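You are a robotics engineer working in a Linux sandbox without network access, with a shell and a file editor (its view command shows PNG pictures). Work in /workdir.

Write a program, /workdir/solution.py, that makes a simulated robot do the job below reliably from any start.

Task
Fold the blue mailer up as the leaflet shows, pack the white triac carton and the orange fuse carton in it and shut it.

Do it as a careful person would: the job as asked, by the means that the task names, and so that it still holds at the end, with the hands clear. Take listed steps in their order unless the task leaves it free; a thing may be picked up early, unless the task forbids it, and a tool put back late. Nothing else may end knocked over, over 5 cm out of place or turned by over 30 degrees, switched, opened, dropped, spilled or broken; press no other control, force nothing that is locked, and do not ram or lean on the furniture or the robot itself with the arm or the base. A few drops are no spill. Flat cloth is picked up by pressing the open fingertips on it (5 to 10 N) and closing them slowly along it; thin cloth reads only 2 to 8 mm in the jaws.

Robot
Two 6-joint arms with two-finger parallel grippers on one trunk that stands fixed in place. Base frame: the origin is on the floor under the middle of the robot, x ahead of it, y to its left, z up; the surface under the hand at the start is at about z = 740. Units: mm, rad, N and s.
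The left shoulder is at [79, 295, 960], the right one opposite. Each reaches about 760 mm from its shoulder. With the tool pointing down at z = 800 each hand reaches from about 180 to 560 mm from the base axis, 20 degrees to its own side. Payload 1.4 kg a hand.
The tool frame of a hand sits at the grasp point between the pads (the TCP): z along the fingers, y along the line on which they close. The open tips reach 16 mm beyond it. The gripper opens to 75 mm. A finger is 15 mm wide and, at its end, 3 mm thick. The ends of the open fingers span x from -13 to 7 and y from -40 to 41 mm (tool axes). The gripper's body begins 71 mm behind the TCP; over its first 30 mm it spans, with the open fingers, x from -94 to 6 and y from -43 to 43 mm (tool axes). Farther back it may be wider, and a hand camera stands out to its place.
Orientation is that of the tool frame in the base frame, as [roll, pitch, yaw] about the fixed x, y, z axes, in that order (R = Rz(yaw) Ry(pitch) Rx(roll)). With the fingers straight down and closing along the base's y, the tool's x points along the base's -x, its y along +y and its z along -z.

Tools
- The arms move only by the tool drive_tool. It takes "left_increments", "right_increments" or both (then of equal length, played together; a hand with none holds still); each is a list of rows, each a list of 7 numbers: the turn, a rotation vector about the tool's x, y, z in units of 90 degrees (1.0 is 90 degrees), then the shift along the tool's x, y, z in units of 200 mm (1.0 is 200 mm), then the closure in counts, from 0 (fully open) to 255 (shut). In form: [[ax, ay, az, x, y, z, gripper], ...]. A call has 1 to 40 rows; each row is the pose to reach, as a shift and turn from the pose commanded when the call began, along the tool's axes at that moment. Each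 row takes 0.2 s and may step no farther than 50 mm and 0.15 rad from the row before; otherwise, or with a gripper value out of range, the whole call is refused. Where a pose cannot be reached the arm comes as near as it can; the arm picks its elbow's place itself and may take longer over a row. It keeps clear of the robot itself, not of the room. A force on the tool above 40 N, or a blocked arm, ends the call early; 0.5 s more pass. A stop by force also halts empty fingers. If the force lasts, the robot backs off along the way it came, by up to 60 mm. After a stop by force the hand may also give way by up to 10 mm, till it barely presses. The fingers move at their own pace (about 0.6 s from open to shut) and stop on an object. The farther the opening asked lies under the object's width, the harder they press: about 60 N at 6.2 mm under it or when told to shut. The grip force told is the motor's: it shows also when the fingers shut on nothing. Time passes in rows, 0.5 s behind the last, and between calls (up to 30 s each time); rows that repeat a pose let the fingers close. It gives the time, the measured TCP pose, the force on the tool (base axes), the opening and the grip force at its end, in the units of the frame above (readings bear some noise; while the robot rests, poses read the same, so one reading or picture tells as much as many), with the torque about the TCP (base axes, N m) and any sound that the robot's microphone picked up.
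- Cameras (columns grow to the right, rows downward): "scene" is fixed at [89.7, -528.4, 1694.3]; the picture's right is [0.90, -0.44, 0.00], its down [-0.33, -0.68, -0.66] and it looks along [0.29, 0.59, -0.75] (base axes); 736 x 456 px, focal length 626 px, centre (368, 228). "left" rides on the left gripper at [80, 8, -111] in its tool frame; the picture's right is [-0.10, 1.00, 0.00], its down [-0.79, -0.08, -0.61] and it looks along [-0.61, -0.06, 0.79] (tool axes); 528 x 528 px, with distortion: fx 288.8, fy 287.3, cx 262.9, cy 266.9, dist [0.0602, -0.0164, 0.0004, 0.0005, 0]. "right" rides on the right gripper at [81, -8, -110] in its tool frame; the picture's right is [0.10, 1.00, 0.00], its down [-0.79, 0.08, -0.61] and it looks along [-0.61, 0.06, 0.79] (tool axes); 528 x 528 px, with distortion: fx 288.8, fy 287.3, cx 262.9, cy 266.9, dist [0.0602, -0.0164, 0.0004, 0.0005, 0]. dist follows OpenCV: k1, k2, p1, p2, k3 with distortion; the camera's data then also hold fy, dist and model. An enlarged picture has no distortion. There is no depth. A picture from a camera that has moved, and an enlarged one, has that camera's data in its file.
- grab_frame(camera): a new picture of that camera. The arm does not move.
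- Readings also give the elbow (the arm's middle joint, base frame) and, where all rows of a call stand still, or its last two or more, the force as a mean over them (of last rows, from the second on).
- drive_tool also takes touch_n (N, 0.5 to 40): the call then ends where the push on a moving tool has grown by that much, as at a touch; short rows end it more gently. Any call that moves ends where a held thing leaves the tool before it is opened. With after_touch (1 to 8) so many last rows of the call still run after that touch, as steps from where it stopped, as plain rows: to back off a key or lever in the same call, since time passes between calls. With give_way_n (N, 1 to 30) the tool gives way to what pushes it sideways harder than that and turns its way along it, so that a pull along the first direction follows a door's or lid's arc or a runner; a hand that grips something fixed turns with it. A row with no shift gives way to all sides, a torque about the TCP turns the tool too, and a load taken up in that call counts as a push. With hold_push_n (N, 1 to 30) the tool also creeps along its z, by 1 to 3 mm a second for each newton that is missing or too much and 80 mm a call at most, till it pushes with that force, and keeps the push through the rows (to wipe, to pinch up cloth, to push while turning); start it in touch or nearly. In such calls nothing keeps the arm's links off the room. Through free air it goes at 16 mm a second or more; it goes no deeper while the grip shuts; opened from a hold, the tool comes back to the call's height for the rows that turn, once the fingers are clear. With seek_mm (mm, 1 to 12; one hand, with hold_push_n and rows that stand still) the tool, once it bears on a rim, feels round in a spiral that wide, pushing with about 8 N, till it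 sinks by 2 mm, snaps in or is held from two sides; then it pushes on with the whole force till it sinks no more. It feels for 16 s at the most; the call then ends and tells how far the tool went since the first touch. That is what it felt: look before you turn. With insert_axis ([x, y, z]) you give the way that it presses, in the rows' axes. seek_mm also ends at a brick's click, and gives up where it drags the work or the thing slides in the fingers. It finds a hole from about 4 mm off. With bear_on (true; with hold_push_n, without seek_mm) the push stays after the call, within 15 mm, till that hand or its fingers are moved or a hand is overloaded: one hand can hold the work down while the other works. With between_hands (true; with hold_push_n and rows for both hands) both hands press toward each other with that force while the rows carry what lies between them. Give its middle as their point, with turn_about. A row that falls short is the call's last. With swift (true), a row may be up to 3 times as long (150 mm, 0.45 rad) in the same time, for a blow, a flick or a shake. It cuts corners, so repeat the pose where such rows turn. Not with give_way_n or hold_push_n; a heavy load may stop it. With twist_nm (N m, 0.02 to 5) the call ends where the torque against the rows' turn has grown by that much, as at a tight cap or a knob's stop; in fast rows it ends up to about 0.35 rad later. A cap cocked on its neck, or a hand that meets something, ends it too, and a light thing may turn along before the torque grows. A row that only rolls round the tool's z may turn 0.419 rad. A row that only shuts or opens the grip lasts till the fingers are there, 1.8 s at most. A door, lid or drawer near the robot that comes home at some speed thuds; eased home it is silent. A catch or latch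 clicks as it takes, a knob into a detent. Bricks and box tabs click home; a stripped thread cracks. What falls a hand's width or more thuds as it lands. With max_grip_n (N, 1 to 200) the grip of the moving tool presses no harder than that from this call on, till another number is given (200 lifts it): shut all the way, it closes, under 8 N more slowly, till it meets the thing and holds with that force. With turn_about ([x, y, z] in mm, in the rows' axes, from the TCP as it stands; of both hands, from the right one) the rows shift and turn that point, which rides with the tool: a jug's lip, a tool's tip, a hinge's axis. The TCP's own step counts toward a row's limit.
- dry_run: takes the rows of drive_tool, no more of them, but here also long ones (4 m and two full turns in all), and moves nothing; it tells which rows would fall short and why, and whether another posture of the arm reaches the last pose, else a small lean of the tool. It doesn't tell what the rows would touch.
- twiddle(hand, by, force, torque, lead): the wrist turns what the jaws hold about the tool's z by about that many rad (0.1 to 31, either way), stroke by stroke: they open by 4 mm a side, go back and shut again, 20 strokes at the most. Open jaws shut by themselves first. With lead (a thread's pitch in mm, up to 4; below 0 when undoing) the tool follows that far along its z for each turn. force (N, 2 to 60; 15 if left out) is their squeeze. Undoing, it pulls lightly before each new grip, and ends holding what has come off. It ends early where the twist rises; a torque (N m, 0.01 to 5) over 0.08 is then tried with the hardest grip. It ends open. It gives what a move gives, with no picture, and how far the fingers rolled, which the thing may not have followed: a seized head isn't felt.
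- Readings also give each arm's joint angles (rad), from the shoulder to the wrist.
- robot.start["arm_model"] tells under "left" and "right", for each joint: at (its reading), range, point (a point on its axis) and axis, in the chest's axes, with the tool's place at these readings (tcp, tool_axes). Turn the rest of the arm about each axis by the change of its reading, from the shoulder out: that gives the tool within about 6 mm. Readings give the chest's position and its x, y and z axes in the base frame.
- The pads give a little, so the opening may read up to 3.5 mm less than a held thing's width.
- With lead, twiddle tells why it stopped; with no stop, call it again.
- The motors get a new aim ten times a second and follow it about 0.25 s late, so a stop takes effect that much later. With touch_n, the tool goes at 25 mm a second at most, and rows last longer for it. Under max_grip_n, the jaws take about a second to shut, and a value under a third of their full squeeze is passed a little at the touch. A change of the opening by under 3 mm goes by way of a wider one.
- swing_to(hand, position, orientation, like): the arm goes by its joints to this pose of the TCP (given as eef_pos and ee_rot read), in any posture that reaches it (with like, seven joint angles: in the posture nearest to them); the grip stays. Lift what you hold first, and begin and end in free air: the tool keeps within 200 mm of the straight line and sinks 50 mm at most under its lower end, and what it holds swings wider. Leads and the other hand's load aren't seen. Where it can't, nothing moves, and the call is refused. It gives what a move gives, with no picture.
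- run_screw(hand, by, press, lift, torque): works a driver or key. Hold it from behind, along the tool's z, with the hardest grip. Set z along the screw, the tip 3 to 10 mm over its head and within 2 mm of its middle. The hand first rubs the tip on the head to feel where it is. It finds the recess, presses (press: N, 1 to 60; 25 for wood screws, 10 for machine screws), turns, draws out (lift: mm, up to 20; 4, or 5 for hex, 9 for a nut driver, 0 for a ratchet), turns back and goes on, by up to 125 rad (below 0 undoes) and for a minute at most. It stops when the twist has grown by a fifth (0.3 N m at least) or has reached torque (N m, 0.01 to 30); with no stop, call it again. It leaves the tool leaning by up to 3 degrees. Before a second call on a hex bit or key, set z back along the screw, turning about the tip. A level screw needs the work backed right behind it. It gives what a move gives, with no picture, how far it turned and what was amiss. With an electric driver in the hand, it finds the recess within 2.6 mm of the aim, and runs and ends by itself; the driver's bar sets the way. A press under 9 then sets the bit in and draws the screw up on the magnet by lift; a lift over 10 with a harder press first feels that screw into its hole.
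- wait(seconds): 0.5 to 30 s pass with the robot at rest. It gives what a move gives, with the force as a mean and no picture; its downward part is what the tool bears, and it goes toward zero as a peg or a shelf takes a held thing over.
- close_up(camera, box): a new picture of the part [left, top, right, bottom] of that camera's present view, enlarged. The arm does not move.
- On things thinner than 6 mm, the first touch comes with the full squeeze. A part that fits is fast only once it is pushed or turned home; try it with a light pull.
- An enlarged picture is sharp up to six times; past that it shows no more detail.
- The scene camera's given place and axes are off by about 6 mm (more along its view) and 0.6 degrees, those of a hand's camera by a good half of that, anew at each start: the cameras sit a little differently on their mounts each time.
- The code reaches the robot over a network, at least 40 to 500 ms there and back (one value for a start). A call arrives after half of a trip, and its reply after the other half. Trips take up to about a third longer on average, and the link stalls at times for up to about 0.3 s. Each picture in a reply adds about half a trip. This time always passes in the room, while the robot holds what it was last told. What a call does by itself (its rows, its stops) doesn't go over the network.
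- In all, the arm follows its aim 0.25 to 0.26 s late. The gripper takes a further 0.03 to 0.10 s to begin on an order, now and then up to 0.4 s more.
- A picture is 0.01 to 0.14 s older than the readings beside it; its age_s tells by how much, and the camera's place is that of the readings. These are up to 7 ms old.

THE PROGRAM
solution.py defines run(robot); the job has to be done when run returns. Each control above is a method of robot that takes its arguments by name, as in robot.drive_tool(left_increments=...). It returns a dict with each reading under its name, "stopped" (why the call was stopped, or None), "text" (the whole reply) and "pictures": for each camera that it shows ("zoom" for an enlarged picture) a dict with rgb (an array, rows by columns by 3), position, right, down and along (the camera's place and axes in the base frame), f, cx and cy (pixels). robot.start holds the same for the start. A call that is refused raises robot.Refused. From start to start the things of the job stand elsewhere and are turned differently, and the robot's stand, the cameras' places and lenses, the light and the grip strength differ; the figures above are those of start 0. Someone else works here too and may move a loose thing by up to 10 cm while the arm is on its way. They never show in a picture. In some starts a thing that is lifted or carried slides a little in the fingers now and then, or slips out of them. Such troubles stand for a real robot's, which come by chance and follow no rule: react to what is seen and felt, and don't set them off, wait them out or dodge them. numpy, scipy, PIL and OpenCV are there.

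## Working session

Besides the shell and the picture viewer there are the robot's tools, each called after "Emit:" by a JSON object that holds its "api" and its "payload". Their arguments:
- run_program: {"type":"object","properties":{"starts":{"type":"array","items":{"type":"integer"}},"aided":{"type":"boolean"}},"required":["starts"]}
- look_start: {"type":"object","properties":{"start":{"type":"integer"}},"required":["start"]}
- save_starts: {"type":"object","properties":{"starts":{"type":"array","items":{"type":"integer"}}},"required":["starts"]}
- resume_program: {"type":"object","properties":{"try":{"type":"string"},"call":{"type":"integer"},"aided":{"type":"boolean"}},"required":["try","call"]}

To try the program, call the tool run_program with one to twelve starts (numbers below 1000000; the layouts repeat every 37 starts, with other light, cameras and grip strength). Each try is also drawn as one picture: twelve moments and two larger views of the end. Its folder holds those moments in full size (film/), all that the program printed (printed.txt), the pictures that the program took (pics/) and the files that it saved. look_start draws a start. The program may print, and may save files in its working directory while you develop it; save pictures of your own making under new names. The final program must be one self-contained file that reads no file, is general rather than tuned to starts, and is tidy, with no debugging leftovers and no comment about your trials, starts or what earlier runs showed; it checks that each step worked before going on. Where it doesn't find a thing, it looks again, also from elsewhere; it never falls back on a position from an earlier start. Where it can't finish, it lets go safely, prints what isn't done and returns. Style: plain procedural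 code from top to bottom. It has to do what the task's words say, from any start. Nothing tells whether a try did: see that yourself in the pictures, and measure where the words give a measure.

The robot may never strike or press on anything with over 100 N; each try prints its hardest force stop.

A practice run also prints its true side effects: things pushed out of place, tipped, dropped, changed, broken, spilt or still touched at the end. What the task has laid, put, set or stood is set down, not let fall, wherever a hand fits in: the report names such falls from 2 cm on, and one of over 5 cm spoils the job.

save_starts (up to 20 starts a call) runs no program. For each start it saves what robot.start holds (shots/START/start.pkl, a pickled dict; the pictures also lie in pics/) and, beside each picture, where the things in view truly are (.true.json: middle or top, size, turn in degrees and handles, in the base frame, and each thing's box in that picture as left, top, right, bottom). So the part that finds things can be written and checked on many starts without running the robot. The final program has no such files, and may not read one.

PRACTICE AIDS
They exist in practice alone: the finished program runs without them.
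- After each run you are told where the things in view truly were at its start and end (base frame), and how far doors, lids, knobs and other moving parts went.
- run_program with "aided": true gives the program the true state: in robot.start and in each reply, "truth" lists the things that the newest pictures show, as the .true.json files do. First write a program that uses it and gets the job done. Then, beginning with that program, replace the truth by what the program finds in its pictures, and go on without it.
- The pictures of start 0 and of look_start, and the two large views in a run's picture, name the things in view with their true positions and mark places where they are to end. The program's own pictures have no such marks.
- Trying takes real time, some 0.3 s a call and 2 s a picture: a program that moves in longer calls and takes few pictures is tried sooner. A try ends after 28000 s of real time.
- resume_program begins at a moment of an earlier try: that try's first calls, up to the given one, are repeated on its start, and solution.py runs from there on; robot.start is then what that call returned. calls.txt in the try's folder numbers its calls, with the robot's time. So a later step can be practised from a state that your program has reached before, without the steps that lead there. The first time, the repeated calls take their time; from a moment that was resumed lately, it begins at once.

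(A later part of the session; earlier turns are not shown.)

```bash
cd /workdir; cat src/c_vis.py; cat src/z_dbg.py src/z_exp.py
```

```text
# ------------------------------------------------------------------------------------------------ pictures
def camera_pose(pic):
    U, _, V = np.linalg.svd(np.array([pic["right"], pic["down"], pic["along"]], float).T)
    return frame(pic["position"], U @ V)


def project(pic, points):
    """Pixels of points given in the camera's own frame."""
    z = np.maximum(points[..., 2], 1.0)
    x, y = points[..., 0] / z, points[..., 1] / z
    k1, k2, p1, p2, _ = pic["dist"]
    r2 = np.minimum(x * x + y * y, 3.0)
    k = 1 + r2 * (k1 + k2 * r2)
    x, y = x * k + 2 * p1 * x * y + p2 * (r2 + 2 * x * x), y * k + 2 * p2 * x * y + p1 * (r2 + 2 * y * y)
    return np.stack([pic["f"] * x + pic["cx"], pic["fy"] * y + pic["cy"]], -1)


def shoot(hand):
    """A picture from a hand's camera, with the camera's true pose and a smoothed copy that is NaN behind the gripper."""
    pic = dict(state["robot"].grab_frame(camera=hand)["pictures"][hand])
    mount = true_mount(hand, state["error"][hand])
    hidden = np.zeros(pic["rgb"].shape[:2], np.uint8)
    for points in fingers(read_gap(hand)):
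        cv2.fillConvexPoly(hidden, cv2.convexHull(project(pic, at(inv(mount), points)).astype(np.int32)), 1)
    hidden[int(project(pic, at(inv(mount), (-95, 0, -60)))[1]):] = 1
    pic["image"] = cv2.GaussianBlur(pic["rgb"].astype(np.float32), (0, 0), 0.6)
    pic["image"][cv2.dilate(hidden, np.ones((9, 9), np.uint8)) > 0] = np.nan
    pic["pose"], pic["hand"] = true_pose(hand) @ mount, hand
    return pic


def sample(image, uv):
    return cv2.remap(image, uv[..., 0].astype(np.float32), uv[..., 1].astype(np.float32), cv2.INTER_LINEAR,
                     borderMode=cv2.BORDER_CONSTANT, borderValue=(np.nan,) * 4)


def colours_at(pic, points):
    """The picture's colours at a grid of points in the base frame; NaN where it doesn't show them."""
    local = at(inv(pic["pose"]), points)
    return sample(pic["image"], np.where(local[..., 2:] > 20, project(pic, local), -9))


def table_grid(x, y, height=0.0):
    return np.stack(np.broadcast_arrays(np.asarray(x, float)[:, None], y, TABLE + height), -1)


def blueness(colours):
    return (colours[..., 2] - colours[..., 0]) / (colours[..., 2] + colours[..., 0] + 20)


def viewing(eye, target, edge):
    """The tool pose that has the camera at `eye`, on the side `edge` of the fingers, and the target well clear of
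    them in the picture. All in the base frame."""
    R = axes(np.subtract(target, eye), edge) @ ry(16)
    return frame(eye - R @ (80, 0, -111), R)


def edge_lines(pic, seen, points, ways, outward):
    """Pixels of edge points and the picture's normals there, on the side that `outward` points to."""
    uv = project(pic, at(seen, points))
    t = project(pic, at(seen, points + 0.5 * ways)) - uv
    n = unit(np.stack([t[:, 1], -t[:, 0]], -1) + 1e-9)
    out = project(pic, at(seen, points + 0.5 * outward)) - uv
    return uv, n * np.where(np.sum(n * out, -1) < 0, -1, 1)[:, None]


def best_offsets(score, offsets):
    """Place and height of each row's peak."""
    score = np.nan_to_num(score)
    rows, i = np.arange(len(score)), np.clip(score.argmax(1), 1, score.shape[1] - 2)
    a, b, c = score[rows, i - 1], score[rows, i], score[rows, i + 1]
    return offsets[i] + (offsets[1] - offsets[0]) * np.clip(0.5 * (a - c) / np.minimum(a - 2 * b + c, -1e-6), -1, 1), b


# ------------------------------------------------------------------------------------------------ the flat blank
def find_blank(pic):
    """The place on the table where the blank's shape best matches the blue in the picture."""
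    x, y, near = np.arange(100, 900, 6), np.arange(-500, 600, 6), np.arange(-330, 331, 6)
    blue = blueness(colours_at(pic, table_grid(x, y)))
    vote = np.float32(blue > 0.18) - np.float32(blue < 0.1)
    best = (-np.inf, None)
    for heading in range(-180, 180, 6):
        inside = np.uint8(panel_at(table_grid(near, near) @ rz(heading)) > 0)
        shape = 2.0 * inside - cv2.dilate(inside, np.ones((13, 13), np.uint8))
        score = cv2.filter2D(vote, -1, shape, borderType=cv2.BORDER_CONSTANT)
        i, j = np.unravel_index(score.argmax(), score.shape)
        best = max(best, (score[i, j], (x[i], y[j], heading)))
    return planar(best[1])


def fit_blank(pic, seen):
    """Refines the flat blank's pose in the camera's frame. Gives it with its information matrix, or None."""
    for reach in (40, 30, 20, 12, 8, 5, 4, 3):
        uv, n = edge_lines(pic, seen, BLANK_POINTS, np.cross(UP, BLANK_NORMALS), BLANK_NORMALS)
        s = np.arange(-reach - 3, reach + 3.1, 0.5)
        c = sample(pic["image"], uv[:, None] + n[:, None] * s[:, None])
        excess, light, blue = c[..., 2] - c[..., 0], c.max(-1), blueness(c)
        score = ((excess[:, 5:-7] - excess[:, 7:-5]) * (blue[:, :-12] > 0.12) * (blue[:, 12:] < 0.1)
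                 * (light[:, 12:] > 0.6 * light[:, :-12]) * np.exp(-(s[6:-6] / reach) ** 2 / 2))
        offset, height = best_offsets(score, s[6:-6])
        ok = (height > 5) & (at(seen, BLANK_POINTS)[:, 2] > 20)
        if ok.sum() < 30:
            return None
        goal = (uv + n * offset[:, None])[ok]

        def misses(v):
            across = np.sum((project(pic, at(twist(v) @ seen, BLANK_POINTS[ok])) - goal) * n[ok], -1)
            return np.r_[across, v[:3] * reach / 300]

        fit = least_squares(misses, np.zeros(6), loss="cauchy", f_scale=max(0.5, reach / 8),
                            x_scale=[1, 1, 1, 0.005, 0.005, 0.005])
        seen = twist(fit.x) @ seen
    good = np.abs(fit.fun[:-3]) < 1
    return (seen, fit.jac.T @ fit.jac) if good.sum() > 80 and good.mean() > 0.75 else None


def fit_mount(pics):
    """How far the camera lies off its given place, from the outline of the open fingers in its pictures."""
    pic, mount = pics[0], state["mount"][pics[0]["hand"]]
    points, ways, outward = [], [], []
    for s in (-1, 1):
        for line, out in (([(7, 23.3, -52), (7, 7.0, -13), (7, 1.8, 16)], (0, s, 0)),
                          ([(7, 1.8, 15.8), (7, 0.8, 15.8)], (0, 0, 1)),
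                          ([(7, 0.8, 16), (-4, 0, 16), (-20, 0.4, -1), (-43, 2.2, -25)], (0, -s, 0))):
            p, way = along_edges((np.array(line) + (0, 37.5, 0)) * (1, s, 1), 0.6 if out[2] else 2.5, False)
            points, ways, outward = points + [p], ways + [way], outward + [np.tile(out, (len(p), 1))]
    points, ways, outward = np.vstack(points), np.vstack(ways), np.vstack(outward)
    image = np.percentile([p["rgb"].max(-1) for p in pics], 80, axis=0)
    image = cv2.GaussianBlur(np.minimum(image, np.percentile(image[150:260], 30)).astype(np.float32), (0, 0), 0.7)
    shift = np.zeros(3)
    for reach in (20, 14, 8, 4, 3):
        uv, n = edge_lines(pic, inv(frame(shift) @ mount), points, ways, outward)
        s = np.arange(-reach - 1, reach + 1.1, 0.5)
        c = sample(image, uv[:, None] + n[:, None] * s[:, None])
        offset, height = best_offsets(c[:, 4:] - c[:, :-4], s[2:-2])
        ok = height > 0.4 * np.median(height)
        goal = (uv + n * offset[:, None])[ok]
        shift = least_squares(
            lambda v: np.sum((project(pic, at(inv(frame(v) @ mount), points[ok])) - goal) * n[ok], -1),
            shift, loss="cauchy", f_scale=max(0.5, reach / 8)).x
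    return shift


# ------------------------------------------------------------------------------------------------ calibration
def solve_errors():
    """Fits both arms' errors and the blank's places to all the views so far. Gives each view's misfit."""
    views, n = state["views"], len(ERROR_MEAN)

    def unpack(v):
        return {"left": v[:n], "right": v[n:2 * n]}, [planar(place) for place in v[2 * n:].reshape(-1, 3)]

    def misses(v):
        (errors, places), out = unpack(v), []
        mounts = {hand: true_mount(hand, errors[hand]) for hand in HANDS}
        for view in views:
            hand = view["hand"]
            D = inv(bent_pose(hand, view["joints"], errors[hand]) @ mounts[hand]) @ places[view["place"]] @ inv(view["seen"])
            out.append(view["weight"] @ np.r_[D[:3, 3], rotvec(D[:3, :3])])
        for hand in HANDS:
            out.append((errors[hand] - ERROR_MEAN) / ERROR_SPREAD)
            if hand in state["camera shift"]:
                out.append((errors[hand][11:14] - state["camera shift"][hand]) / 0.25)
        return np.concatenate(out)

    start = np.concatenate([state["error"][hand] for hand in HANDS] + [planar_values(T) for T in state["places"]])
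    fit = least_squares(misses, start, loss="soft_l1", f_scale=2, max_nfev=12)
    motors = {hand: motor_joints(hand, state["aim"][hand])[0] for hand in HANDS}
    state["error"], state["places"] = unpack(fit.x)
    state["aim"] = {hand: bent_pose(hand, q + droop(hand, q), state["error"][hand]) for hand, q in motors.items()}
    state["mailer"] = state["places"][-1]
    for view in views:
        error = state["error"][view["hand"]]
        view["pose"] = bent_pose(view["hand"], view["joints"], error) @ true_mount(view["hand"], error)
    return np.linalg.norm(fit.fun[:6 * len(views)].reshape(-1, 6), axis=1)


def view_blank(hand):
    """Adds a view of the blank at its latest place to the calibration. Tells whether the blank was seen."""
    pic = shoot(hand)
    fit = fit_blank(pic, inv(pic["pose"]) @ state["mailer"]) or fit_blank(pic, inv(pic["pose"]) @ find_blank(pic))
    if fit:
        seen, information = fit
        spread = np.linalg.inv(information) * 0.3 ** 2 + np.diag([0.35] * 3 + [0.0015] * 3) ** 2
        place = len(state["places"]) - 1
        if all(view["place"] != place for view in state["views"]):
            state["mailer"] = state["places"][place] = planar(planar_values(pic["pose"] @ seen))
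        state["views"].append(dict(pic, joints=bent_joints(hand), seen=seen, place=place,
                                   weight=np.linalg.cholesky(np.linalg.inv(spread)).T))
    return bool(fit)


def rise(hand, height=110):
    lack = TABLE + height - at(state["aim"][hand], TIP)[2]
    if lack > 0:
        go(hand, above(state["aim"][hand], lack), speed=200, dwell=0)


def rest(hand):
    """Takes a hand up and out to its side."""
    rise(hand)
    travel(hand, frame((260, -420 * OUT[hand], 920), DOWN), gap=75)


def look_at(hand, x, y, distance=330):
    """Takes a hand to where its camera looks at a spot of the table, as steeply as the arm allows."""
    rise(hand)
    target = np.array([x, y, TABLE])
    ahead = unit((target - FOOT[hand]) * (1, 1, 0))
    for slope in range(16, 70, 3):
        T = viewing(target + distance * (cos(slope) * UP - sin(slope) * ahead), target, -ahead)
        if reachable(hand, T, 0.1):
            break
    travel(hand, T, gap=75)


def overview(hand):
    """Looks over the table from high up, at one spot after another, till the blank is seen."""
    for x, y in ((420, 120), (380, 0), (380, 240), (520, 120), (300, 120)):
        look_at(hand, x, y)
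        if view_blank(hand):
            return
    raise RuntimeError("the flat mailer was not found")


def random_view(hand):
    """A pose over the blank, with a chance lean and roll, that shows the blank and that the hand can go to."""
    rng = state["random"]
    while True:
        tip = at(state["mailer"], rng.uniform((-200, -120, 70), (200, 120, 150)))
        lean = rng.normal(0, 25, 2)
        T = frame(tip, rx(lean[0]) @ ry(lean[1]) @ rz(rng.uniform(-110, 110)) @ DOWN)
        camera = inv(state["mailer"]) @ T @ state["mount"][hand]
        ray = camera[:3, :3] @ unit((0, -0.35, 1))
        x, y, _ = camera[:3, 3] - ray * camera[2, 3] / min(ray[2], -0.01)
        if (np.hypot(*lean) < 50 and ray[2] < -0.4 and abs(x) < 130 and abs(y - 30) < 110
                and tip[0] > 230 and at(T, (-44, 0, -166))[0] > 260
                and all(reachable(hand, between(state["aim"][hand], T, t), 0.08) for t in np.linspace(1, 0.2, 9))):
            return T


def calibrate(count):
    """Finds the blank anew and takes so many more views of it with each hand."""
    for _ in range(3):
        state["places"].append(state["mailer"])
        first = len(state["views"])
        for hand in HANDS:
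            overview(hand)
            solve_errors()
            for _ in range(count):
                go(hand, random_view(hand), speed=200, dwell=2)
                view_blank(hand)
            if hand not in state["camera shift"] or count > 5:
                state["camera shift"][hand] = fit_mount([view for view in state["views"] if view["hand"] == hand])
            rest(hand)
        misfit = solve_errors()[first:]
        if len(misfit) > count + 1 and np.percentile(misfit, 85) < 8:
            return
        del state["views"][first:], state["places"][-1]
    raise RuntimeError("the views of the flat mailer do not agree")


def begin(robot):
    state.update(robot=robot, reply=robot.start, mailer=planar((400, 120, -90)), angles={}, views=[], places=[],
                 cartons={}, random=np.random.default_rng(1))
    state["camera shift"] = {}
    state["mount"] = {hand: inv(read_pose(hand)) @ camera_pose(robot.start["pictures"][hand]) for hand in HANDS}
    state["error"] = {hand: ERROR_MEAN.copy() for hand in HANDS}
    state["command"] = {hand: read_pose(hand) for hand in HANDS}
    state["way"] = {hand: np.zeros(6) for hand in HANDS}
    state["force"] = {hand: np.zeros(3) for hand in HANDS}
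    state["gap"] = {hand: 75.0 for hand in HANDS}
    state["aim"] = {hand: true_pose(hand) for hand in HANDS}


# ======== development hooks
import pickle, sys, os, time
from PIL import Image
np.set_printoptions(precision=1,suppress=True,linewidth=200)
OFF=[0];TRU={};SHOTS=[0];VERBOSE=[True];LASTTRUTH=[[]]
def callno(): return state['robot']._n-1+OFF[0]
def truth(n,r=None): return next((t for t in (r or {}).get('truth',LASTTRUTH[0]) if t['name']==n),None)
def tname(n): return n[12:].replace(' wall','').replace('wall ','').replace('lid wing','wing').replace('tuck ','')
def short(n): return n.replace('left ','L').replace('right ','R').replace(' ear','E')
TANG={}
def changes(r):
    out=[]
    for t in sorted(r.get('truth',[]),key=lambda t:t['name']):
        if 'now' in t and 'mailer' in t['name']:
            n=tname(t['name']);TANG[n]=t['now']
            if abs(t['now']-TRU.get(n,0))>1.5: out.append('%s=%.0f'%(short(n),t['now']));TRU[n]=t['now']
        elif t['name']=='blue mailer' or 'carton' in t['name']:
            v=np.array([*t['centre'],t['yaw'],t['tilt']]);TANG[t['name']]=v
            if t['name'] not in TRU or np.abs(v-TRU[t['name']]).max()>1.5: out.append('%s%s'%(t['name'].split()[0],v.astype(int).tolist()));TRU[t['name']]=v
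    return ' '.join(out)
def felt(hand):
    q = joints_for(hand, read_pose(hand))[0]
    lag = joints_for(hand, state["command"][hand])[0] - q - state["way"][hand] * STICTION
    give = levers(hand, q) / STIFFNESS[:, None]
    return state["mailer"][:3, :3].T @ np.linalg.lstsq(give / STICTION[:, None], lag / STICTION, rcond=None)[0]
def where():
    f=sys._getframe(2)
    while f.f_code.co_name in ('go','move','_move','grip','send','<lambda>','shoot','travel','rise'): f=f.f_back
    return '%s:%d'%(f.f_code.co_name,f.f_lineno)
class Spy:
    def __init__(s,robot): s.r=robot;s.start=robot.start;s.Refused=robot.Refused;s.tag=''
    @property
    def _n(s): return s.r._n
    def __getattr__(s,name):
        def call(**k):
            r=getattr(s.r,name)(**k)
            if 'truth' in r: LASTTRUTH[0]=r['truth']
            ex=[l for l in r['text'].split('\n') if l.startswith(('heard','stopped')) or 'short by' in l or 'leant' in l]
            if ex: print('   NOTE #%d'%callno(),[e[:150] for e in ex])
            if name=='grab_frame':
                c=changes(r)
                if c: print('      ',c)
            return r
        return call
_move=move;_grip=grip;_shoot=shoot
def tell(hands):
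    s='%s #%d'%(where(),callno())
    for h in hands:
        Mi=inv(state['mailer']);tip=at(Mi@true_pose(h),TIP);aim=at(Mi@state['aim'][h],TIP)
        s+=' %s %s off %s F %s g%.1f'%(h[0],np.round(tip).astype(int),np.round(tip-aim).astype(int),np.round(felt(h)).astype(int),read_gap(h))
    c=changes(state['reply'])
    if VERBOSE[0] is True or (VERBOSE[0] and s.split(':')[0] in VERBOSE[0]): print(s,c)
    elif c: print('      ',c)
def move(paths,*a,**k):
    ok=_move(paths,*a,**k);tell(paths);return ok
def grip(hand,*a,**k):
    ok=_grip(hand,*a,**k);tell([hand]);return ok
def shoot(hand):
    pic=_shoot(hand);SHOTS[0]+=1
    d={k:v for k,v in pic.items() if k!='image'};d['hidden']=np.packbits(np.isnan(pic['image'][...,0]))
    d.update(truth=LASTTRUTH[0],tang=dict(TANG),mailer=state['mailer'],angles=dict(state['angles']),where=where(),call=callno(),joints=bent_joints(hand),table=state.get('table'),offset=state.get('offset'))
    pickle.dump(d,open('shot%03d.pkl'%callno(),'wb'));return pic
def save(tag):
    state['call']=callno();state['tang']=dict(TANG)
    slim={k:v for k,v in state.items() if k not in('robot',)}
    if tag not in ('cal','laid'): slim['views']=[]
    pickle.dump(slim,open('state_%s.pkl'%tag,'wb'));print('SAVED',tag,'call',callno(),'t',state['reply']['time_s'])
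def load(robot,path):
    state.update(pickle.load(open('/workdir/runs/'+path,'rb')));state['robot']=Spy(robot);OFF[0]=state.get('call',0);TANG.update(state.get('tang',{}))
def peek():
    return state['robot'].grab_frame(camera='scene')
NS=[0]
def snap(tag,P=(0,0,30),half=170):
    p=peek()['pictures']['scene'];c=at(inv(camera_pose(p))@state['mailer'],P);uv=c[:2]/c[2]*p['f']+(p['cx'],p['cy']);w=half*p['f']/c[2]
    r=state['robot'].close_up(camera='scene',box=[int(uv[0]-w*1.6),int(uv[1]-w),int(uv[0]+w*1.6),int(uv[1]+w)]);NS[0]+=1
    im=r['pictures']['zoom']['rgb'];Image.fromarray(np.clip(im*min(2,200/np.percentile(im,90)),0,255).astype(np.uint8)).save('s%02d_%s.png'%(NS[0],tag))
def measure(pics,expected):
    state['angles'].update(expected)
    if 'blue mailer' not in [t['name'] for t in LASTTRUTH[0]]: peek()
    state['mailer']=state['offset']@planar(TANG['blue mailer'][[0,1,3]])
def mark_offset():
    peek();state['offset']=state['mailer']@inv(planar(TANG['blue mailer'][[0,1,3]]))
def trial(hand,spot,inward,edge,height,N=3.5,yaw=10,t0=8):
    inward=np.array(inward,float);print('--',hand,spot,N,yaw,t0)
    def stop(ahead, height, roll, tilt, push=0, down=0, yaw=yaw):
        R = slanted(inward, edge, roll, tilt, yaw)
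        return pose((*spot, height) + ahead * inward, R, fingertip(R, -inward, 60, 7)), push * inward - down * UP
    def step(*a,speed=40,**k):
        go(hand,stop(*a,**k),speed=speed);T=in_mailer(hand);R=T[:3,:3]
        P=at(T,fingertip(R,-inward,60,-4))-(*spot,0);Q=at(T,fingertip(R,-inward,60,7))-(*spot,0)
        print(a[2:4],'P %.1f %.1f Q %.1f %.1f edge %.1f F %.1f %.1f'%(P@inward,P[2],Q@inward,Q[2],height(),felt(hand)@inward,felt(hand)[2]))
    travel(hand, stop(-20, 55, 27, 15)[0], dwell=0, gap=60);go(hand, stop(-14, 8, -3, t0))
    go(hand,stop(-12,0,-3,t0,0,2),stop(-5,0,-3,t0,1.5,2),speed=20);step(-1,0,-3,t0,N,2,speed=20)
    for r in (7,17,30): step(-1,0,r,t0,N,1.5)
    step(1,0,30,22,N,1);step(3,0,27,35,N,1,0)
    step(10,7,27,35,2,0,0);step(17,12,27,35,1,0,0)
    go(hand,stop(-20,12,27,35,0,0,0),speed=60);rise(hand)
def run(robot):
    load(robot,'046_start0/state_laid.pkl');VERBOSE[0]=False;global changes
    _c=changes;changes=lambda r:(_c(r),'')[1]
    T = tool((-45, 90, CARD + 1), (-30, 0), -75)
    travel("left", above(T, 70), dwell=0, gap=0)
    press_down("left", T, 25, above(T, 12))
    trial('right',(62,-117.6),(0,1,0),(1,0,0),lambda:174*sin(TANG['back'])+61*sin(TANG['front']))
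    def side(h): return lambda:127*sin(TANG[h+' outer'])+66*sin(TANG[h+' top'])+59*sin(TANG[h+' inner'])
    trial('right',(220.2,0),(-1,0,0),(0,-1,0),side('right'))
    rise('left');stand_by('left');hold_floor('right')
    trial('left',(-220.2,0),(1,0,0),(0,-1,0),side('left'))
```

```bash
cd /workdir; cat src/d_table.py src/e_lay.py; cat dev/shots.py; cat last.sh mont.py
```

```text
# ------------------------------------------------------------------------------------------------ the table
def brightness_step(pic, along, across, axis):
    """The place along one axis of the base frame where the bright table top borders on the dark floor."""
    grid = table_grid(along, across) if axis == 0 else table_grid(across, along).swapaxes(0, 1)
    colours = colours_at(pic, grid)
    light = np.where(blueness(colours) < 0.1, np.log(colours[..., 0] + 10), np.nan)
    rise = np.nansum(np.clip(light[4:] - light[:-4], -0.3, 0.3), axis=1)
    return along[2 + int(np.median(np.flatnonzero(rise > 0.9 * rise.max())))]


def find_table():
    """Measures the table's front edge and left end."""
    look_at("left", 340, 330)
    pic = shoot("left")
    rest("left")
    look_at("right", 330, -170)
    front = brightness_step(shoot("right"), np.arange(150, 450, 2), np.arange(-350, 50, 4), 0)
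    state["table"] = front, brightness_step(pic, np.arange(600, 200, -2), np.arange(front, front + 250, 4), 1)


MAP_X, MAP_Y = np.arange(150, 800, 3), np.arange(-480, 200, 3)
MAP = table_grid(MAP_X, MAP_Y)


def bare_table(pics):
    """Which cells of the map one of the pictures shows as bare table."""
    top = (MAP[..., 0] > state["table"][0] + 5) & (MAP[..., 0] < state["table"][0] + 430)
    bare = np.zeros(top.shape, bool)
    for pic in pics:
        colours = colours_at(pic, MAP)
        logs = np.log(colours + 10)
        tint = logs - logs.mean(-1, keepdims=True)
        tint -= np.median(tint[top & (blueness(colours) < 0.1)], axis=0)
        bare |= (np.linalg.norm(tint, axis=-1) < 0.07) & (np.hypot(*np.gradient(logs[..., 1])) < 0.09)
    return top & (cv2.medianBlur(np.uint8(bare), 3) > 0)


# ------------------------------------------------------------------------------------------------ seeing the cartons
CARTONS = {"white": (37.5, 24.0), "orange": (33.0, 22.0)}  # half length and half width
CARTON_HEIGHT = 18.0
# A carton's top as blocks (left, right, low, high) with what each adds to the brightness in blue light:
# the rim, the label, the bar code's ground, its bars, its digits and two lines of print.
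FACES = {
    "white": [(-37.5, 37.5, -24, 24, 0.45), (-33.3, 33.3, -20.7, 20.7, -0.1), (-27, 27.3, -18, -0.7, 0.15),
              (-23, 23.7, -13.7, -2.2, -0.55), (-15, 15.5, -17.5, -14.7, -0.4),
              (-29.7, 4.2, 11.5, 16.2, -0.38), (8, 28.5, 11.5, 16.2, -0.38), (-29.7, -6.7, 4, 8.7, -0.38)],
    "orange": [(-33, 33, -22, 22, -0.35), (-29.3, 29.3, -19, 19, 0.7), (-24.3, 24, -16.7, -0.7, 0.15),
               (-20.7, 20, -12.7, -2, -0.55), (-14, 14.5, -16, -13.2, -0.4),
               (-26.5, 25, 11, 16.2, -0.35), (-26.5, -15.5, 3, 8.2, -0.3), (-9.2, 11.7, 3, 8.2, -0.35)],
}


def on_carton(name, points, margin=0.0):
    """Which points, given in the carton's frame, lie within its outline."""
    return np.all(np.abs(points[..., :2]) < np.add(CARTONS[name], margin), axis=-1)


def carton_face(name, points):
    x, y = points[..., 0], points[..., 1]
    return sum(light * np.prod([(1 + np.tanh(d / 1.9)) / 2 for d in (x - left, right - x, y - low, high - y)], axis=0)
               for left, right, low, high, light in FACES[name])


def likeness(image, pattern, mask):
    """The correlation of a pattern with each part of an image that has gaps; -1 where too little of it is seen."""
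    seen, image = np.float64(~np.isnan(image)), np.nan_to_num(np.float64(image))
    count, a, aa, b, bb, ab = (cv2.filter2D(u, -1, v * mask, borderType=cv2.BORDER_CONSTANT) for u, v in (
        (seen, 1.0), (image, 1.0), (image ** 2, 1.0), (seen, pattern), (seen, pattern ** 2), (image, pattern)))
    spread = np.abs((aa * count - a * a + 9 * count ** 2) * (bb * count - b * b))
    return np.where(count > 0.8 * mask.sum(), (ab * count - a * b) / np.sqrt(spread + 1e-6), -1)


def fit_carton(name, place, grid, colours):
    """Refines a carton's place on a top view. Gives the share of the pattern that is left unexplained, and the pose."""
    for _ in range(2):
        part = on_carton(name, at(inv(planar(place)), grid), 1.5) & ~np.isnan(colours[..., 2])
        blue, points = colours[part][:, 2], grid[part]
        if len(blue) < 500:
            return 1.0, None
        shading = np.c_[points[:, :2] - place[:2], np.ones(len(blue))]
        blue = blue - shading @ np.linalg.lstsq(shading, blue, rcond=None)[0]

        def misses(v):
            terms = np.c_[carton_face(name, at(inv(planar(v)), points)), shading]
            return (terms @ np.linalg.lstsq(terms, blue, rcond=None)[0] - blue) / (blue.std() + 1e-6)

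        fit = least_squares(misses, place, max_nfev=15)
        place = fit.x
    rim = colours[part & ~on_carton(name, at(inv(planar(place)), grid), -2)]
    tint = np.median(blueness(rim)) if len(rim) else 0.0
    return (np.mean(fit.fun ** 2) if (tint < -0.2) == (name == "orange") else 1.0), planar(place)


def find_carton(pic, name, centre, reach, floor=0.0):
    """The pose of a carton that the picture shows within reach of a point, or None."""
    fine, near = np.arange(-reach - 45, reach + 45, 1.5), np.arange(-45, 46, 3)
    grid = table_grid(centre[0] + fine, centre[1] + fine, floor + CARTON_HEIGHT)
    colours = cv2.GaussianBlur(colours_at(pic, grid), (5, 5), 0.9)
    headings = np.arange(0, 360, 8)
    scores = np.array([likeness(colours[::2, ::2, 2], carton_face(name, points), on_carton(name, points, 1.5))
                       for points in (table_grid(near, near) @ rz(heading) for heading in headings)])
    fits = [(1.0, None)]
    while len(fits) < 4 and scores.max() > 0.5:
        k, i, j = np.unravel_index(scores.argmax(), scores.shape)
        fits.append(fit_carton(name, np.array([*grid[2 * i, 2 * j, :2], headings[k]]), grid, colours))
        scores[:, max(i - 8, 0):i + 8, max(j - 8, 0):j + 8] = -1
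    misfit, T = min(fits, key=lambda fit: fit[0])
    return T if misfit < 0.5 else None


# ------------------------------------------------------------------------------------------------ handling the cartons
# The right hand does all of this. It grips a carton across its width, a little toward the camera's end.
HAND_CORNERS = np.array([(x, y, -63) for x in (-95, 7) for y in (-43, 43)] + [(110, 0, -120), (-44, 0, -200)])
SURVEY_SPOTS = ((340, -170), (500, -130), (600, -230), (330, -320), (430, -60), (600, -80), (480, -330))
GRIP_OFFSET = 7.0


def survey(names):
    """Looks the table over till these cartons are found. Gives the pictures."""
    pics, missing = [], set(names)
    for k, (x, y) in enumerate(SURVEY_SPOTS * 2):
        if k > 3 and not missing:
            return pics
        if y > -100 and state["angles"]:
            continue
        look_at("right", x, y, 330 if k < len(SURVEY_SPOTS) else 280)
        pics.append(shoot("right"))
        for name in list(missing):
            T = find_carton(pics[-1], name, (x + 30, y), 250)
            if T is not None:
                state["cartons"][name] = T
                missing.remove(name)
    if missing:
        raise RuntimeError("the %s carton was not found" % missing.pop())
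    return pics


def grasp_on(carton, leans, tilts=(0,), box=None):
    """The first pose with one of these leans and sideways tilts that grips a carton lying there and keeps clear of
    the box, or None."""
    for tilt in tilts:
        for lean in leans:
            grasp = frame((-GRIP_OFFSET, 0, 6 + abs(tilt) / 8), rx(tilt) @ DOWN @ ry(-lean)) @ frame(-TIP)
            options = [carton @ frame(R=rz(end)) @ grasp for end in (0, 180)]
            for T in sorted(options, key=lambda T: abs(joints_for("right", T)[0][5])):
                corners = at(T, HAND_CORNERS)
                if (reachable("right", T, 0.06) and reachable("right", above(T, 40)) and corners[:, 0].min() > 190
                        and (box is None or at(inv(box), corners)[:, 0].min() > 150)):
                    return T
    return None


def any_grasp(carton):
    return grasp_on(carton, (15, 25, 5, -10, 35, -25), (0, 5, -5, 9, -9))


def packing_grasp(carton, box):
    return grasp_on(carton, (24, 30, 18), box=box)


def pulling_pose(carton):
    """Shut fingertips on the near half of a carton's top, leaning back as far as the reach demands."""
    ahead = unit((carton[:3, 3] - FOOT["right"]) * (1, 1, 0))
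    for lean in range(20, 58, 4):
        R = axes(sin(lean) * ahead - cos(lean) * UP, np.cross(ahead, UP))
        T = frame(at(carton, (0, 0, CARTON_HEIGHT + 1)) - 9 * ahead - R @ TIP, R)
        if reachable("right", above(T, 25), 0.06):
            break
    return T


def hover(name, choose):
    """Goes to just above a carton and looks again, till it lies where the hand expects it. Gives the pose that
    `choose` makes of its place, or None."""
    for _ in range(4):
        before = state["cartons"][name]
        T = choose(before)
        if T is None:
            return None
        rise("right", 70)
        travel("right", above(backed_off(T, 55), 10), gap=75)
        seen = find_carton(shoot("right"), name, before[:2, 3], 120, before[2, 3] - TABLE)
        if seen is None:
            return None
        state["cartons"][name] = seen
        U = choose(seen)
        if U is not None and rows_needed(T, U, 15, 0.2) == 1:
            return U
    return None


def holds(name):
    return abs(read_gap("right") - 2 * CARTONS[name][1] + 1) < 5


def pick_up(name, choose):
    """Lifts a carton just clear of the things on the table. Gives the tool's pose in its frame, or None."""
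    T = hover(name, choose)
    if T is None:
        return None
    go("right", above(T, 30), T, speed=90, dwell=2)
    grip("right", 0, 6, max_grip_n=25)
    if holds(name):
        go("right", above(T, 40), speed=90)
    if holds(name):
        return inv(state["cartons"][name]) @ T
    grip("right", 75, max_grip_n=200)
    return None


def set_down(name, T):
    """Lowers the held carton till it bears, with the tool near the pose T, and lets go."""
    go("right", above(T, 8), (T, (0, 0, -2.5)), speed=50, dwell=2)
    grip("right", 2 * CARTONS[name][1] + 9, 3, max_grip_n=200)
    go("right", above(T, 4), above(T, 30), speed=70)


# ------------------------------------------------------------------------------------------------ laying out the work
def working_place():
    """Where both hands reach all of the mailer, and the fingers that lift its panels miss the table's edges."""
    front, left = state["table"]
    x = min((x for x in range(364, 420) if x - front > 143 or 57 < x - front < 100), default=412,
            key=lambda x: abs(x - 378))
    y = min((y for y in range(100, 150) if not 208 < left - y < 250), default=120,
            key=lambda y: abs(y - 124 + (x - 378) / 4))
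    return planar((x, y, -88))


def drag_path(goal, steps):
    start, way = planar_values(state["mailer"]), planar_values(goal) - planar_values(state["mailer"])
    way[2] = (way[2] + 180) % 360 - 180
    return [planar(start + t * way) for t in np.linspace(0, 1, steps + 1)]


def needed_for_folding(goal):
    """The cells of the map that the blank sweeps on its way, and those where a carton would hinder the hands."""
    swept = np.any([panel_at(at(inv(T), MAP)) > 0 for T in drag_path(goal, 12)[2:]], axis=0)
    x, y = np.moveaxis(at(inv(goal), MAP)[..., :2], -1, 0)
    return swept, (x < 215) | ((x < 320) & (np.abs(y) < 95))


def room(blocked):
    """Each cell's distance from the nearest blocked one."""
    return 3 * cv2.distanceTransform(np.uint8(~blocked), cv2.DIST_L2, 5)


def cell_of(points):
    index = np.round((np.asarray(points)[..., :2] - MAP[0, 0, :2]) / 3).astype(int)
    return tuple(np.moveaxis(np.clip(index, 0, np.array(MAP.shape[:2]) - 1), -1, 0))


def park(name, space, allowed, goal):
    """Carries a carton to a near and roomy spot from which it can be packed."""
    hold = pick_up(name, any_grasp)
    if hold is None:
        return
    start = state["cartons"][name]
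    spots = MAP[::3, ::3][(allowed & (space > 46))[::3, ::3]]
    cost = np.linalg.norm(spots - start[:3, 3], axis=1) - 6 * np.minimum(space[cell_of(spots)], 65)
    for spot in spots[np.argsort(cost)]:
        radial = np.degrees(np.arctan2(*(spot - FOOT["right"])[1::-1]))
        for heading in (radial, radial + 180):
            place = planar((*spot[:2], heading))
            if (reachable("right", above(place @ hold, 40), 0.08)
                    and packing_grasp(place @ frame((10 * cos(heading - radial), 0, 0)), goal) is not None):
                travel("right", above(place @ hold, 40), speed=120, dwell=0)
                return set_down(name, place @ hold)
    set_down(name, start @ hold)
    raise RuntimeError("there is no free spot for the %s carton" % name)


def pull_closer(name, space):
    """Slides a carton that is too far off to be gripped toward the arm, with the fingertips on its top."""
    T = hover(name, pulling_pose)
    if T is None:
        return
    start, spots = state["cartons"][name][:3, 3], MAP[::3, ::3].reshape(-1, 3)
    reach = np.linalg.norm(spots[:, :2] - FOOT["right"][:2], axis=1)
    tightest = space[cell_of(np.linspace(start, spots, 20)[4:])].min(0)
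    cost = 0.3 * np.linalg.norm(spots - start, axis=1) + np.maximum(reach - 505, 0) - 6 * np.minimum(tightest, 40)
    spot = spots[np.where(reach < np.linalg.norm(start[:2] - FOOT["right"][:2]) - 30, cost, np.inf).argmin()]
    U, press = frame(spot - start) @ T, -4 * UP
    pull = press + 1.2 * state["mailer"][:3, :3].T @ unit(spot - start)
    go("right", above(T, 12), gap=0, dwell=3)
    go("right", (T, press), (T, pull), (U, pull), (U, press), speed=50)
    go("right", above(U, 30))


def clear_cartons(goal):
    """Sees to it that both cartons lie out of the way of the folding and where they can be gripped for packing."""
    for _ in range(9):
        bare = bare_table(survey(CARTONS))
        swept, hindering = needed_for_folding(goal)
        covers = {name: on_carton(name, at(inv(T), MAP), 8) for name, T in state["cartons"].items()}
        amiss = [name for name, T in state["cartons"].items()
                 if (swept & covers[name]).any() or hindering[cell_of(T[:3, 3])] or packing_grasp(T, goal) is None]
        if not amiss:
            return
        name = min(amiss, key=lambda name: state["cartons"][name][0, 3])
        blocked = (~bare | np.any(list(covers.values()), axis=0)) & ~on_carton(name, at(inv(state["cartons"][name]), MAP), 16)
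        if any_grasp(state["cartons"][name]) is None:
            pull_closer(name, room(blocked))
        else:
            park(name, room(blocked | swept), (room(hindering) > 12), goal)
    raise RuntimeError("the cartons could not be put out of the way")


def drag_blank(goal):
    """Slides the flat blank to its working place under the shut fingertips of both hands."""
    for hand, s in OUT.items():
        R = goal[:3, :3] @ axes((-0.5 * s, 0.35, -1), (s, -0.4, 0))
        rise(hand)
        travel(hand, frame(at(state["mailer"], (115 * s, 10, CARD + 51)) - R @ TIP, R), gap=0, dwell=0)
    move({hand: [above(state["aim"][hand], -40)] for hand in HANDS})
    move({hand: [(above(state["aim"][hand], -10), -4 * UP)] for hand in HANDS}, speed=40, dwell=2)
    spots = {hand: at(inv(state["mailer"]) @ true_pose(hand), TIP) for hand in HANDS}

    def press_along(places, speed):
        paths = {}
        for hand in HANDS:
            lag = at(state["aim"][hand], TIP) - at(true_pose(hand), TIP)
            shifts = [(at(T, spots[hand]) + lag - at(state["aim"][hand], TIP)) * (1, 1, 0) for T in places]
            paths[hand] = [(frame(shift) @ state["aim"][hand], -4 * UP) for shift in shifts]
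        move(paths, speed, dwell=2)

    distance = max(np.linalg.norm(at(goal, spot) - at(state["mailer"], spot)) for spot in spots.values())
    press_along(drag_path(goal, int(distance / 9) + 1), 60)
    for _ in range(4):
        if max(np.linalg.norm((at(goal, spots[hand]) - at(true_pose(hand), TIP))[:2]) for hand in HANDS) > 2.5:
            press_along([goal], 40)
    for hand in HANDS:
        state["aim"][hand] = frame((at(true_pose(hand), TIP) - at(state["aim"][hand], TIP)) * (1, 1, 0)) @ state["aim"][hand]
    move({hand: [(state["aim"][hand], -3 * UP), above(state["aim"][hand], 40)] for hand in HANDS}, speed=80)
    state["mailer"] = goal
    rest("right")


def lies_at(goal):
    return np.all(np.abs(planar_values(inv(goal) @ state["mailer"])) < (7, 5, 2.5))


def lay_out():
    """Calibrates the arms on the blank, makes room for it and brings it to its working place."""
    rest("right")
    calibrate(4)
    find_table()
    goal = working_place()
    for _ in range(5):
        clear_cartons(goal)
        rest("right")
        calibrate(0)
        if not lies_at(goal):
            drag_blank(goal)
        calibrate(6)
        if lies_at(goal):
            return
    raise RuntimeError("the flat mailer could not be brought to its working place")
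import pickle,glob,sys,os
from PIL import Image,ImageDraw
def getshot(f):
    p=pickle.load(open(f,'rb'));h,w=p['rgb'].shape[:2]
    p['image']=cv2.GaussianBlur(p['rgb'].astype(np.float32),(0,0),0.6);p['image'][np.unpackbits(p['hidden'])[:h*w].reshape(h,w)>0]=np.nan
    p['file']=f;return p
def getstate(d,tag):
    state.clear();state.update(pickle.load(open('/workdir/runs/%s/state_%s.pkl'%(d,tag),'rb')))
def sheet(ims,cols,out='/tmp/m1.png',scale=1,labels=None):
    ims=[np.nan_to_num(i).clip(0,255).astype(np.uint8) for i in ims];ims=[np.dstack([i]*3) if i.ndim==2 else i for i in ims]
    ims=[cv2.resize(i,None,fx=scale,fy=scale,interpolation=cv2.INTER_AREA if scale<1 else cv2.INTER_LINEAR) for i in ims]
    h=max(i.shape[0] for i in ims);w=max(i.shape[1] for i in ims);S=Image.new('RGB',(w*cols,h*((len(ims)+cols-1)//cols)))
    for k,i in enumerate(ims):
        S.paste(Image.fromarray(i),(k%cols*w,k//cols*h))
        if labels: ImageDraw.Draw(S).text((k%cols*w+3,k//cols*h+2),str(labels[k]),fill=(255,255,0))
    S.save(out)
#!/bin/bash
# montage of the newest run's snaps
cd /workdir; d=${3:-$(ls -dt runs/*/ | head -1)}; date +%H:%M; echo $d; python3 mont.py /tmp/m1.png ${1:-4} ${2:-0.6} $d/s[0-9]*.png
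import sys
from PIL import Image, ImageDraw
def mont(files,out,cols=3,scale=1.0,labels=None):
    ims=[Image.open(f).convert('RGB') if isinstance(f,str) else f for f in files]
    ims=[i.resize((int(i.width*scale),int(i.height*scale)),Image.LANCZOS) for i in ims]
    w=max(i.width for i in ims);h=max(i.height for i in ims)
    rows=(len(ims)+cols-1)//cols
    M=Image.new('RGB',(w*cols,h*rows))
    for k,i in enumerate(ims):
        M.paste(i,((k%cols)*w,(k//cols)*h))
        l=labels[k] if labels else (files[k] if isinstance(files[k],str) else str(k))
        ImageDraw.Draw(M).text(((k%cols)*w+3,(k//cols)*h+3),l[-40:],fill=(255,255,0))
    M.save(out)
if __name__=='__main__':
    mont(sys.argv[4:],sys.argv[1],int(sys.argv[2]),float(sys.argv[3]))
```

```bash
cd /workdir; cat dev/sides0.py | head -120; grep -n "SAVED" runs/046_start17/printed.txt; grep -n "fold_side\|NOTE" runs/046_start17/printed.txt | cut -c1-220
```

```text
def OTHER(h): return 'left' if h=='right' else 'right'
def hold_floor(h,X=62,force=25):
    s=-SIDE[h];state['gap'][h]=0
    T=tool((s*X,22,CARD+1),(s*40,-18),s*84)
    move(**{h:[shifted(T,(s*90,-28,90)),shifted(T,(s*35,-14,45)),back_off(T,12)]})
    move(speed=40,**{h:[(T,(0,0,-2)),(T,(0,0,-force))]});show('hold',h)
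def let_go(h):
    s=-SIDE[h];T=state['aim'][h]
    move(**{h:[above(T,2),shifted(T,(s*35,-14,45)),shifted(T,(s*100,-28,90))]})
def ears(h,W={'front':88,'back':88}):
    s=-SIDE[h];state['gap'][h]=0
    for end,t in (('back',1),('front',-1)):
        name=h+' '+end+' ear';touching(h,name)
        def E(e,clear=0,force=0,r=130):
            lean=(s*np.interp(e,[100,142],[38,44]),-np.interp(e,[100,142],[22,36] if t>0 else [21,19]))
            return against([name],{**W,name:e},(s*r,t*(56.5+22)),lean,-s*np.interp(e,[100,142],[62,65] if t>0 else [62,52]),force,clear)
        T=E(-18,10)[0]
        move(**{h:[shifted(T,(s*50,0,25)),T]});show('pre',h)
        move(speed=80,**{h:[E(e,0,f) for e,f in ((-5,1),(15,2.5),(30,3),(50,2),(70,1.5),(90,1.5),(110,1.5),(125,1.5),(138,1.5),(148,1.5))]});show('e140',h)
        move(speed=60,dwell=15,**{h:E(148,0,1.5)});peek()
        move(speed=120,**{h:[E(e) for e in (125,110,95,80)]+[E(80,12)]})
        touching(h);T=state['aim'][h];move(**{h:shifted(T,(s*35,0,45))});show('off',h)
    now(**{h+' front ear':85,h+' back ear':85})
def upright(h):
    s=-SIDE[h];touching(h,'front')
    def F(a,clear=0,force=0): return against(['front'],{'front':a},(s*70,-103),(s*38,-22),-s*62,force,clear)
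    T=F(76,8)[0]
    move(**{h:[shifted(T,(s*20,0,40)),T]});move(speed=60,dwell=3,**{h:F(97,0,0.7)});show('front',h);peek()
    move(**{h:[F(86,12),shifted(T,(s*70,0,40))]});touching(h,h+' wing')
    def B(a,clear=0,force=0): return against([h+' wing'],{'back':a},(s*118,180),(s*50,8),0,force,clear)
    T=B(76,10)[0];now(back=87)
    move(**{h:[tool((s*180,20,120),(s*50,0),0),shifted(T,(s*50,0,10)),T]});move(speed=70,dwell=3,**{h:B(96,0,0.3)});show('back',h);peek()
    move(**{h:[B(85,10),shifted(T,(s*60,0,10)),tool((s*200,0,110),(s*30,-10),0)]});touching(h);show('off',h);resync();peek()
def side(h):
    s=-SIDE[h];u=np.array([-s,0,0.]);e=(0,-1,0);inner=h+' inner';touching(h,inner,h+' outer',h+' top')
    P=scoop(h,(s*220.2,0),u,e);peek()
    sign=np.sign(P[1])
    def S(o,t,i,tilt,force,gap,d=17):
        ang={h+' outer':o,h+' top':t,inner:i};F=panel_frames(ang)[inner];phi=max(o+t+i,90-tilt)
        tip=at(F,(s*220.2,0,0))+d*np.array([-s*cd(phi),0,-sd(phi)])
        return expect((slanted(tip,u,e,0,30,tilt,np.array([1.5,sign*gap/2,16])),force*F[:3,2],gap),**ang)
    move(speed=70,**{h:[S(o,t,t,tilt,f,g) for o,t,tilt,f,g in ((12,5,35,1.5,60),(22,9,35,2.5,60),(32,9,35,2.5,50),(45,5,32,1.2,40),(60,4,22,1,30),(75,4,12,1,30),(88,4,8,1.5,30))]});show('o90',h);snap('o90',(s*60,0,50),130)
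    def L(x,z,gap,tilt,force):
        return (slanted((s*x,0,z),u,e,0,33,tilt,np.array([1.5,-sign*gap/2,16])),np.array([s*force[0],0,force[1]]),gap)
    move(**{h:[L(100,105,24,15,(0,0)),L(125,92,24,25,(0,0)),L(150,72,24,35,(0,0))]});now(**{h+' outer':45,h+' top':0,inner:0});T=back_off(state['aim'][h],45)
    move(**{h:[T,shifted(T,(s*50,0,0)),L(200,72,30,35,(0,0))]});show('around',h);peek()
    def K(o,t,i,tilt,force,gap,d=14):
        ang={h+' outer':o,h+' top':t,inner:i};F=panel_frames(ang)[inner]
        p=at(F,(s*(220.2-d),0,-1.8));f=force*F[:3,2]
        return expect(L(s*p[0],p[2],gap,tilt,(s*f[0],f[2])),**ang)
    move(speed=90,**{h:[K(o,t,t,tilt,f,g) for o,t,tilt,f,g in ((45,2,45,0.5,30),(60,4,40,1,40),(75,4,32,1,55),(88,4,25,1.5,66))]});show('again',h);peek()
    move(speed=50,**{h:[K(90,t,i,15,f,66) for t,i,f in ((12,10,3),(24,18,5.5))]});show('t24',h);peek()
    move(speed=50,**{h:[K(90,t,i,tilt,f,66) for t,i,tilt,f in ((36,18,10,5),(50,10,5,3),(64,8,0,2.5),(80,8,-4,2.5))]});show('t80',h);snap('t80',(s*60,0,50),130)
    for x,z,gap,tilt,f in ((43,52,62,-3,(1,-4)),(46,40,54,0,(0,-3)),(58,30,40,0,(0,-1.5)),(70,26,28,0,(0,-1)),(80,26,16,0,(0,-1))):
        now(**{h+' outer':90,h+' top':90,inner:np.degrees(np.arctan2(62-z,86-x))})
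        move(speed=40,**{h:L(x,z,gap,tilt,f)});show('sq%d'%x,h);peek()
    now(**{inner:90})
    save('sq80');wipe(h)
def wipe(h,N=10):
    s=-SIDE[h];T=slanted((s*90,3,28),(-s,0,0),(0,-1,0),0,33,0,TIP)
    move(speed=40,**{h:(T,(0,0,0),14)});grip(h,0,6,max_grip_n=N);show('sq',h);peek()
    for f in (10,18,26):
        move(speed=40,**{h:(T,(0,0,-f))});show('wipe %d'%f,h);peek()
    move(speed=60,**{h:above(T,-12)});grip(h,0,3,max_grip_n=200);show('full',h);peek()
def press_top(h,force=14):
    s=-SIDE[h];state['gap'][h]=0;touching(h,h+' top',h+' inner',h+' outer')
    T=tool((s*88.5,0,64),(s*8,-22),s*85)
    move(**{h:[above(T,40),above(T,10)]})
    for f in (5,force+6):
        move(speed=40,**{h:(T,(0,0,-f))});show('top %d'%f,h);peek(h)
    move(**{h:above(T,30)});show('top',h);peek(h)
def clamp(h,force=12):
    s=-SIDE[h];state['gap'][h]=30;touching(h,h+' top',h+' inner',h+' outer',h+' front ear',h+' back ear')
    T=slanted((s*90,3,16),(-s,0,0),(0,-1,0),0,33,0,TIP)
    move(**{h:[back_off(T,75)]});move(speed=90,**{h:T});grip(h,0);move(speed=40,**{h:(T,(0,0,-force))});show('clamp',h)
def unclamp(h):
    s=-SIDE[h];T=state['aim'][h]
    move(speed=60,**{h:T});grip(h,26,3);U=frame((0,0,0))@T;U[2,3]=TABLE+95;U=shifted(U,(0,-15,0));move(**{h:[U,shifted(U,(s*100,0,15))]});touching(h);show('unclamp',h)
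16:SAVED laid call 178 t 345.2
58:SAVED walls call 224 t 492.7
80:SAVED earsright call 246 t 542.4
109:SAVED side call 276 t 592.1
123:SAVED earsleft call 290 t 626.1
162:SAVED box call 331 t 691.2
191:SAVED packed call 369 t 755.9
219:SAVED wingright call 397 t 808.5
247:SAVED wingleft call 425 t 861.2
87:fold_side:1360 #253 r [ 75  -1 114] off [-2 -1  1] F [ 0 -1  1] g30.0 back=86 RbackE=89 Rinner=7 Router=84 Rtop=12
88:fold_side:1362 #254 r [161  -1  64] off [ 1 -1 -1] F [-1  1 -1] g24.1 RbackE=83 Rinner=2 Router=39 Rtop=6
89:fold_side:1364 #255 r [215  -2  62] off [ 2 -2 -1] F [-2  2 -3] g30.0 
90:fold_side:1366 #257 r [119  -2 102] off [-4 -2  2] F [-1  0  0] g65.7 RbackE=89 Rinner=4 Router=88 Rtop=9
91:fold_side:1368 #258 r [86 -4 91] off [-8 -4 -5] F [-1 -1  0] g65.7 RfrontE=90 Rinner=14 Router=90 Rtop=37
92:fold_side:1369 #259 r [75 -3 66] off [ 0 -3 -5] F [ 0  0 -1] g65.7 Rtop=81
93:fold_side:1373 #260 r [79 -3 48] off [ 5 -3 -6] F [ 1 -1 -2] g62.0 Rinner=22 Rtop=95
94:fold_side:1373 #261 r [71 -5 34] off [-2 -5 -6] F [ 1  0 -1] g54.1 Rinner=29 Rtop=97
95:fold_side:1373 #262 r [76 -3 27] off [-2 -3 -3] F [ 1 -1  1] g37.6 Rinner=44 Rtop=98
96:fold_side:1373 #263 r [81 -2 25] off [-3 -2 -1] F [ 0  0 -1] g27.7 Rinner=56
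97:fold_side:1373 #264 r [85 -3 27] off [-3 -3  1] F [1 0 0] g18.2 Rinner=85 Rtop=81
98:fold_side:1375 #265 r [88 -1 28] off [-2 -4  0] F [1 0 1] g14.9 Rinner=97 Rtop=74
99:fold_side:1376 #266 r [88 -1 28] off [-2 -4  0] F [1 0 1] g14.9 blue[408, 125, 742, -87, 0]
100:fold_side:1378 #267 r [88 -3 26] off [-2 -6 -2] F [ 1  1 -9] g14.9 
101:fold_side:1378 #268 r [89 -6 24] off [-1 -9 -4] F [  1   1 -17] g14.5 
102:fold_side:1378 #269 r [90 -9 15] off [  0 -12 -13] F [  2  -1 -22] g15.5 
103:fold_side:1379 #270 r [87 -2 20] off [-3 -5  4] F [1 2 0] g15.2 Rinner=98
104:fold_side:1380 #271 r [90 -2 20] off [ 0 -5  4] F [ 0  2 -2] g8.6 Rinner=111 Rtop=69
130:fold_side:1360 #297 l [-74   2 114] off [3 2 1] F [1 0 0] g30.0 blue[418, 121, 742, -88, 0] LbackE=89 Linner=6 Louter=85 Ltop=9
131:fold_side:1362 #298 l [-160   -1   64] off [-1 -1 -1] F [0 0 0] g23.8 LbackE=81 Linner=1 Louter=39 Ltop=3
132:fold_side:1364 #299 l [-212   -5   59] off [ 1 -5 -4] F [ 0  0 -1] g30.0 
133:fold_side:1366 #301 l [-120   -1  100] off [ 4 -1  0] F [1 0 0] g65.7 LbackE=89 Linner=4 Louter=88 Ltop=6
134:fold_side:1368 #302 l [-88  -7  89] off [ 7 -7 -7] F [ 1 -3  2] g65.7 Linner=14 Louter=90 Ltop=37
135:fold_side:1369 #303 l [-77  -7  65] off [-2 -7 -5] F [0 0 0] g65.7 Linner=12 Ltop=85
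136:fold_side:1373 #304 l [-79  -7  48] off [-5 -7 -6] F [-1 -1 -1] g61.7 Linner=20 Ltop=99
137:fold_side:1373 #305 l [-70  -5  34] off [ 3 -5 -6] F [-1 -1  0] g53.8 Linner=28
138:fold_side:1373 #306 l [-73  -2  28] off [ 5 -2 -2] F [-1  1 -1] g39.9 Linner=41
139:fold_side:1373 #307 l [-80  -2  25] off [ 4 -2 -1] F [-1  1 -1] g27.4 Linner=56
140:fold_side:1373 #308 l [-83  -1  26] off [ 5 -1  0] F [-2  0  0] g18.2 Linner=82 Ltop=84
141:fold_side:1375 #309 l [-85   0  28] off [ 5 -3  0] F [-1  1  0] g15.5 Linner=93 Ltop=77
142:fold_side:1376 #310 l [-85   0  28] off [ 5 -3  0] F [-1  1 -1] g15.5 
143:fold_side:1378 #311 l [-86  -4  26] off [ 4 -7 -2] F [ -1   1 -10] g15.5 
144:fold_side:1378 #312 l [-87  -6  24] off [ 3 -9 -4] F [ -1   1 -19] g15.2 
145:fold_side:1378 #313 l [-87 -11  21] off [  3 -14  -7] F [ -1   0 -24] g15.5 
146:fold_side:1379 #314 l [-86  -2  22] off [ 4 -5  6] F [-1  5 -8] g15.8 
147:fold_side:1380 #315 l [-88  -1  22] off [ 2 -4  6] F [ 0  5 -8] g8.6 Linner=112 Ltop=68
```

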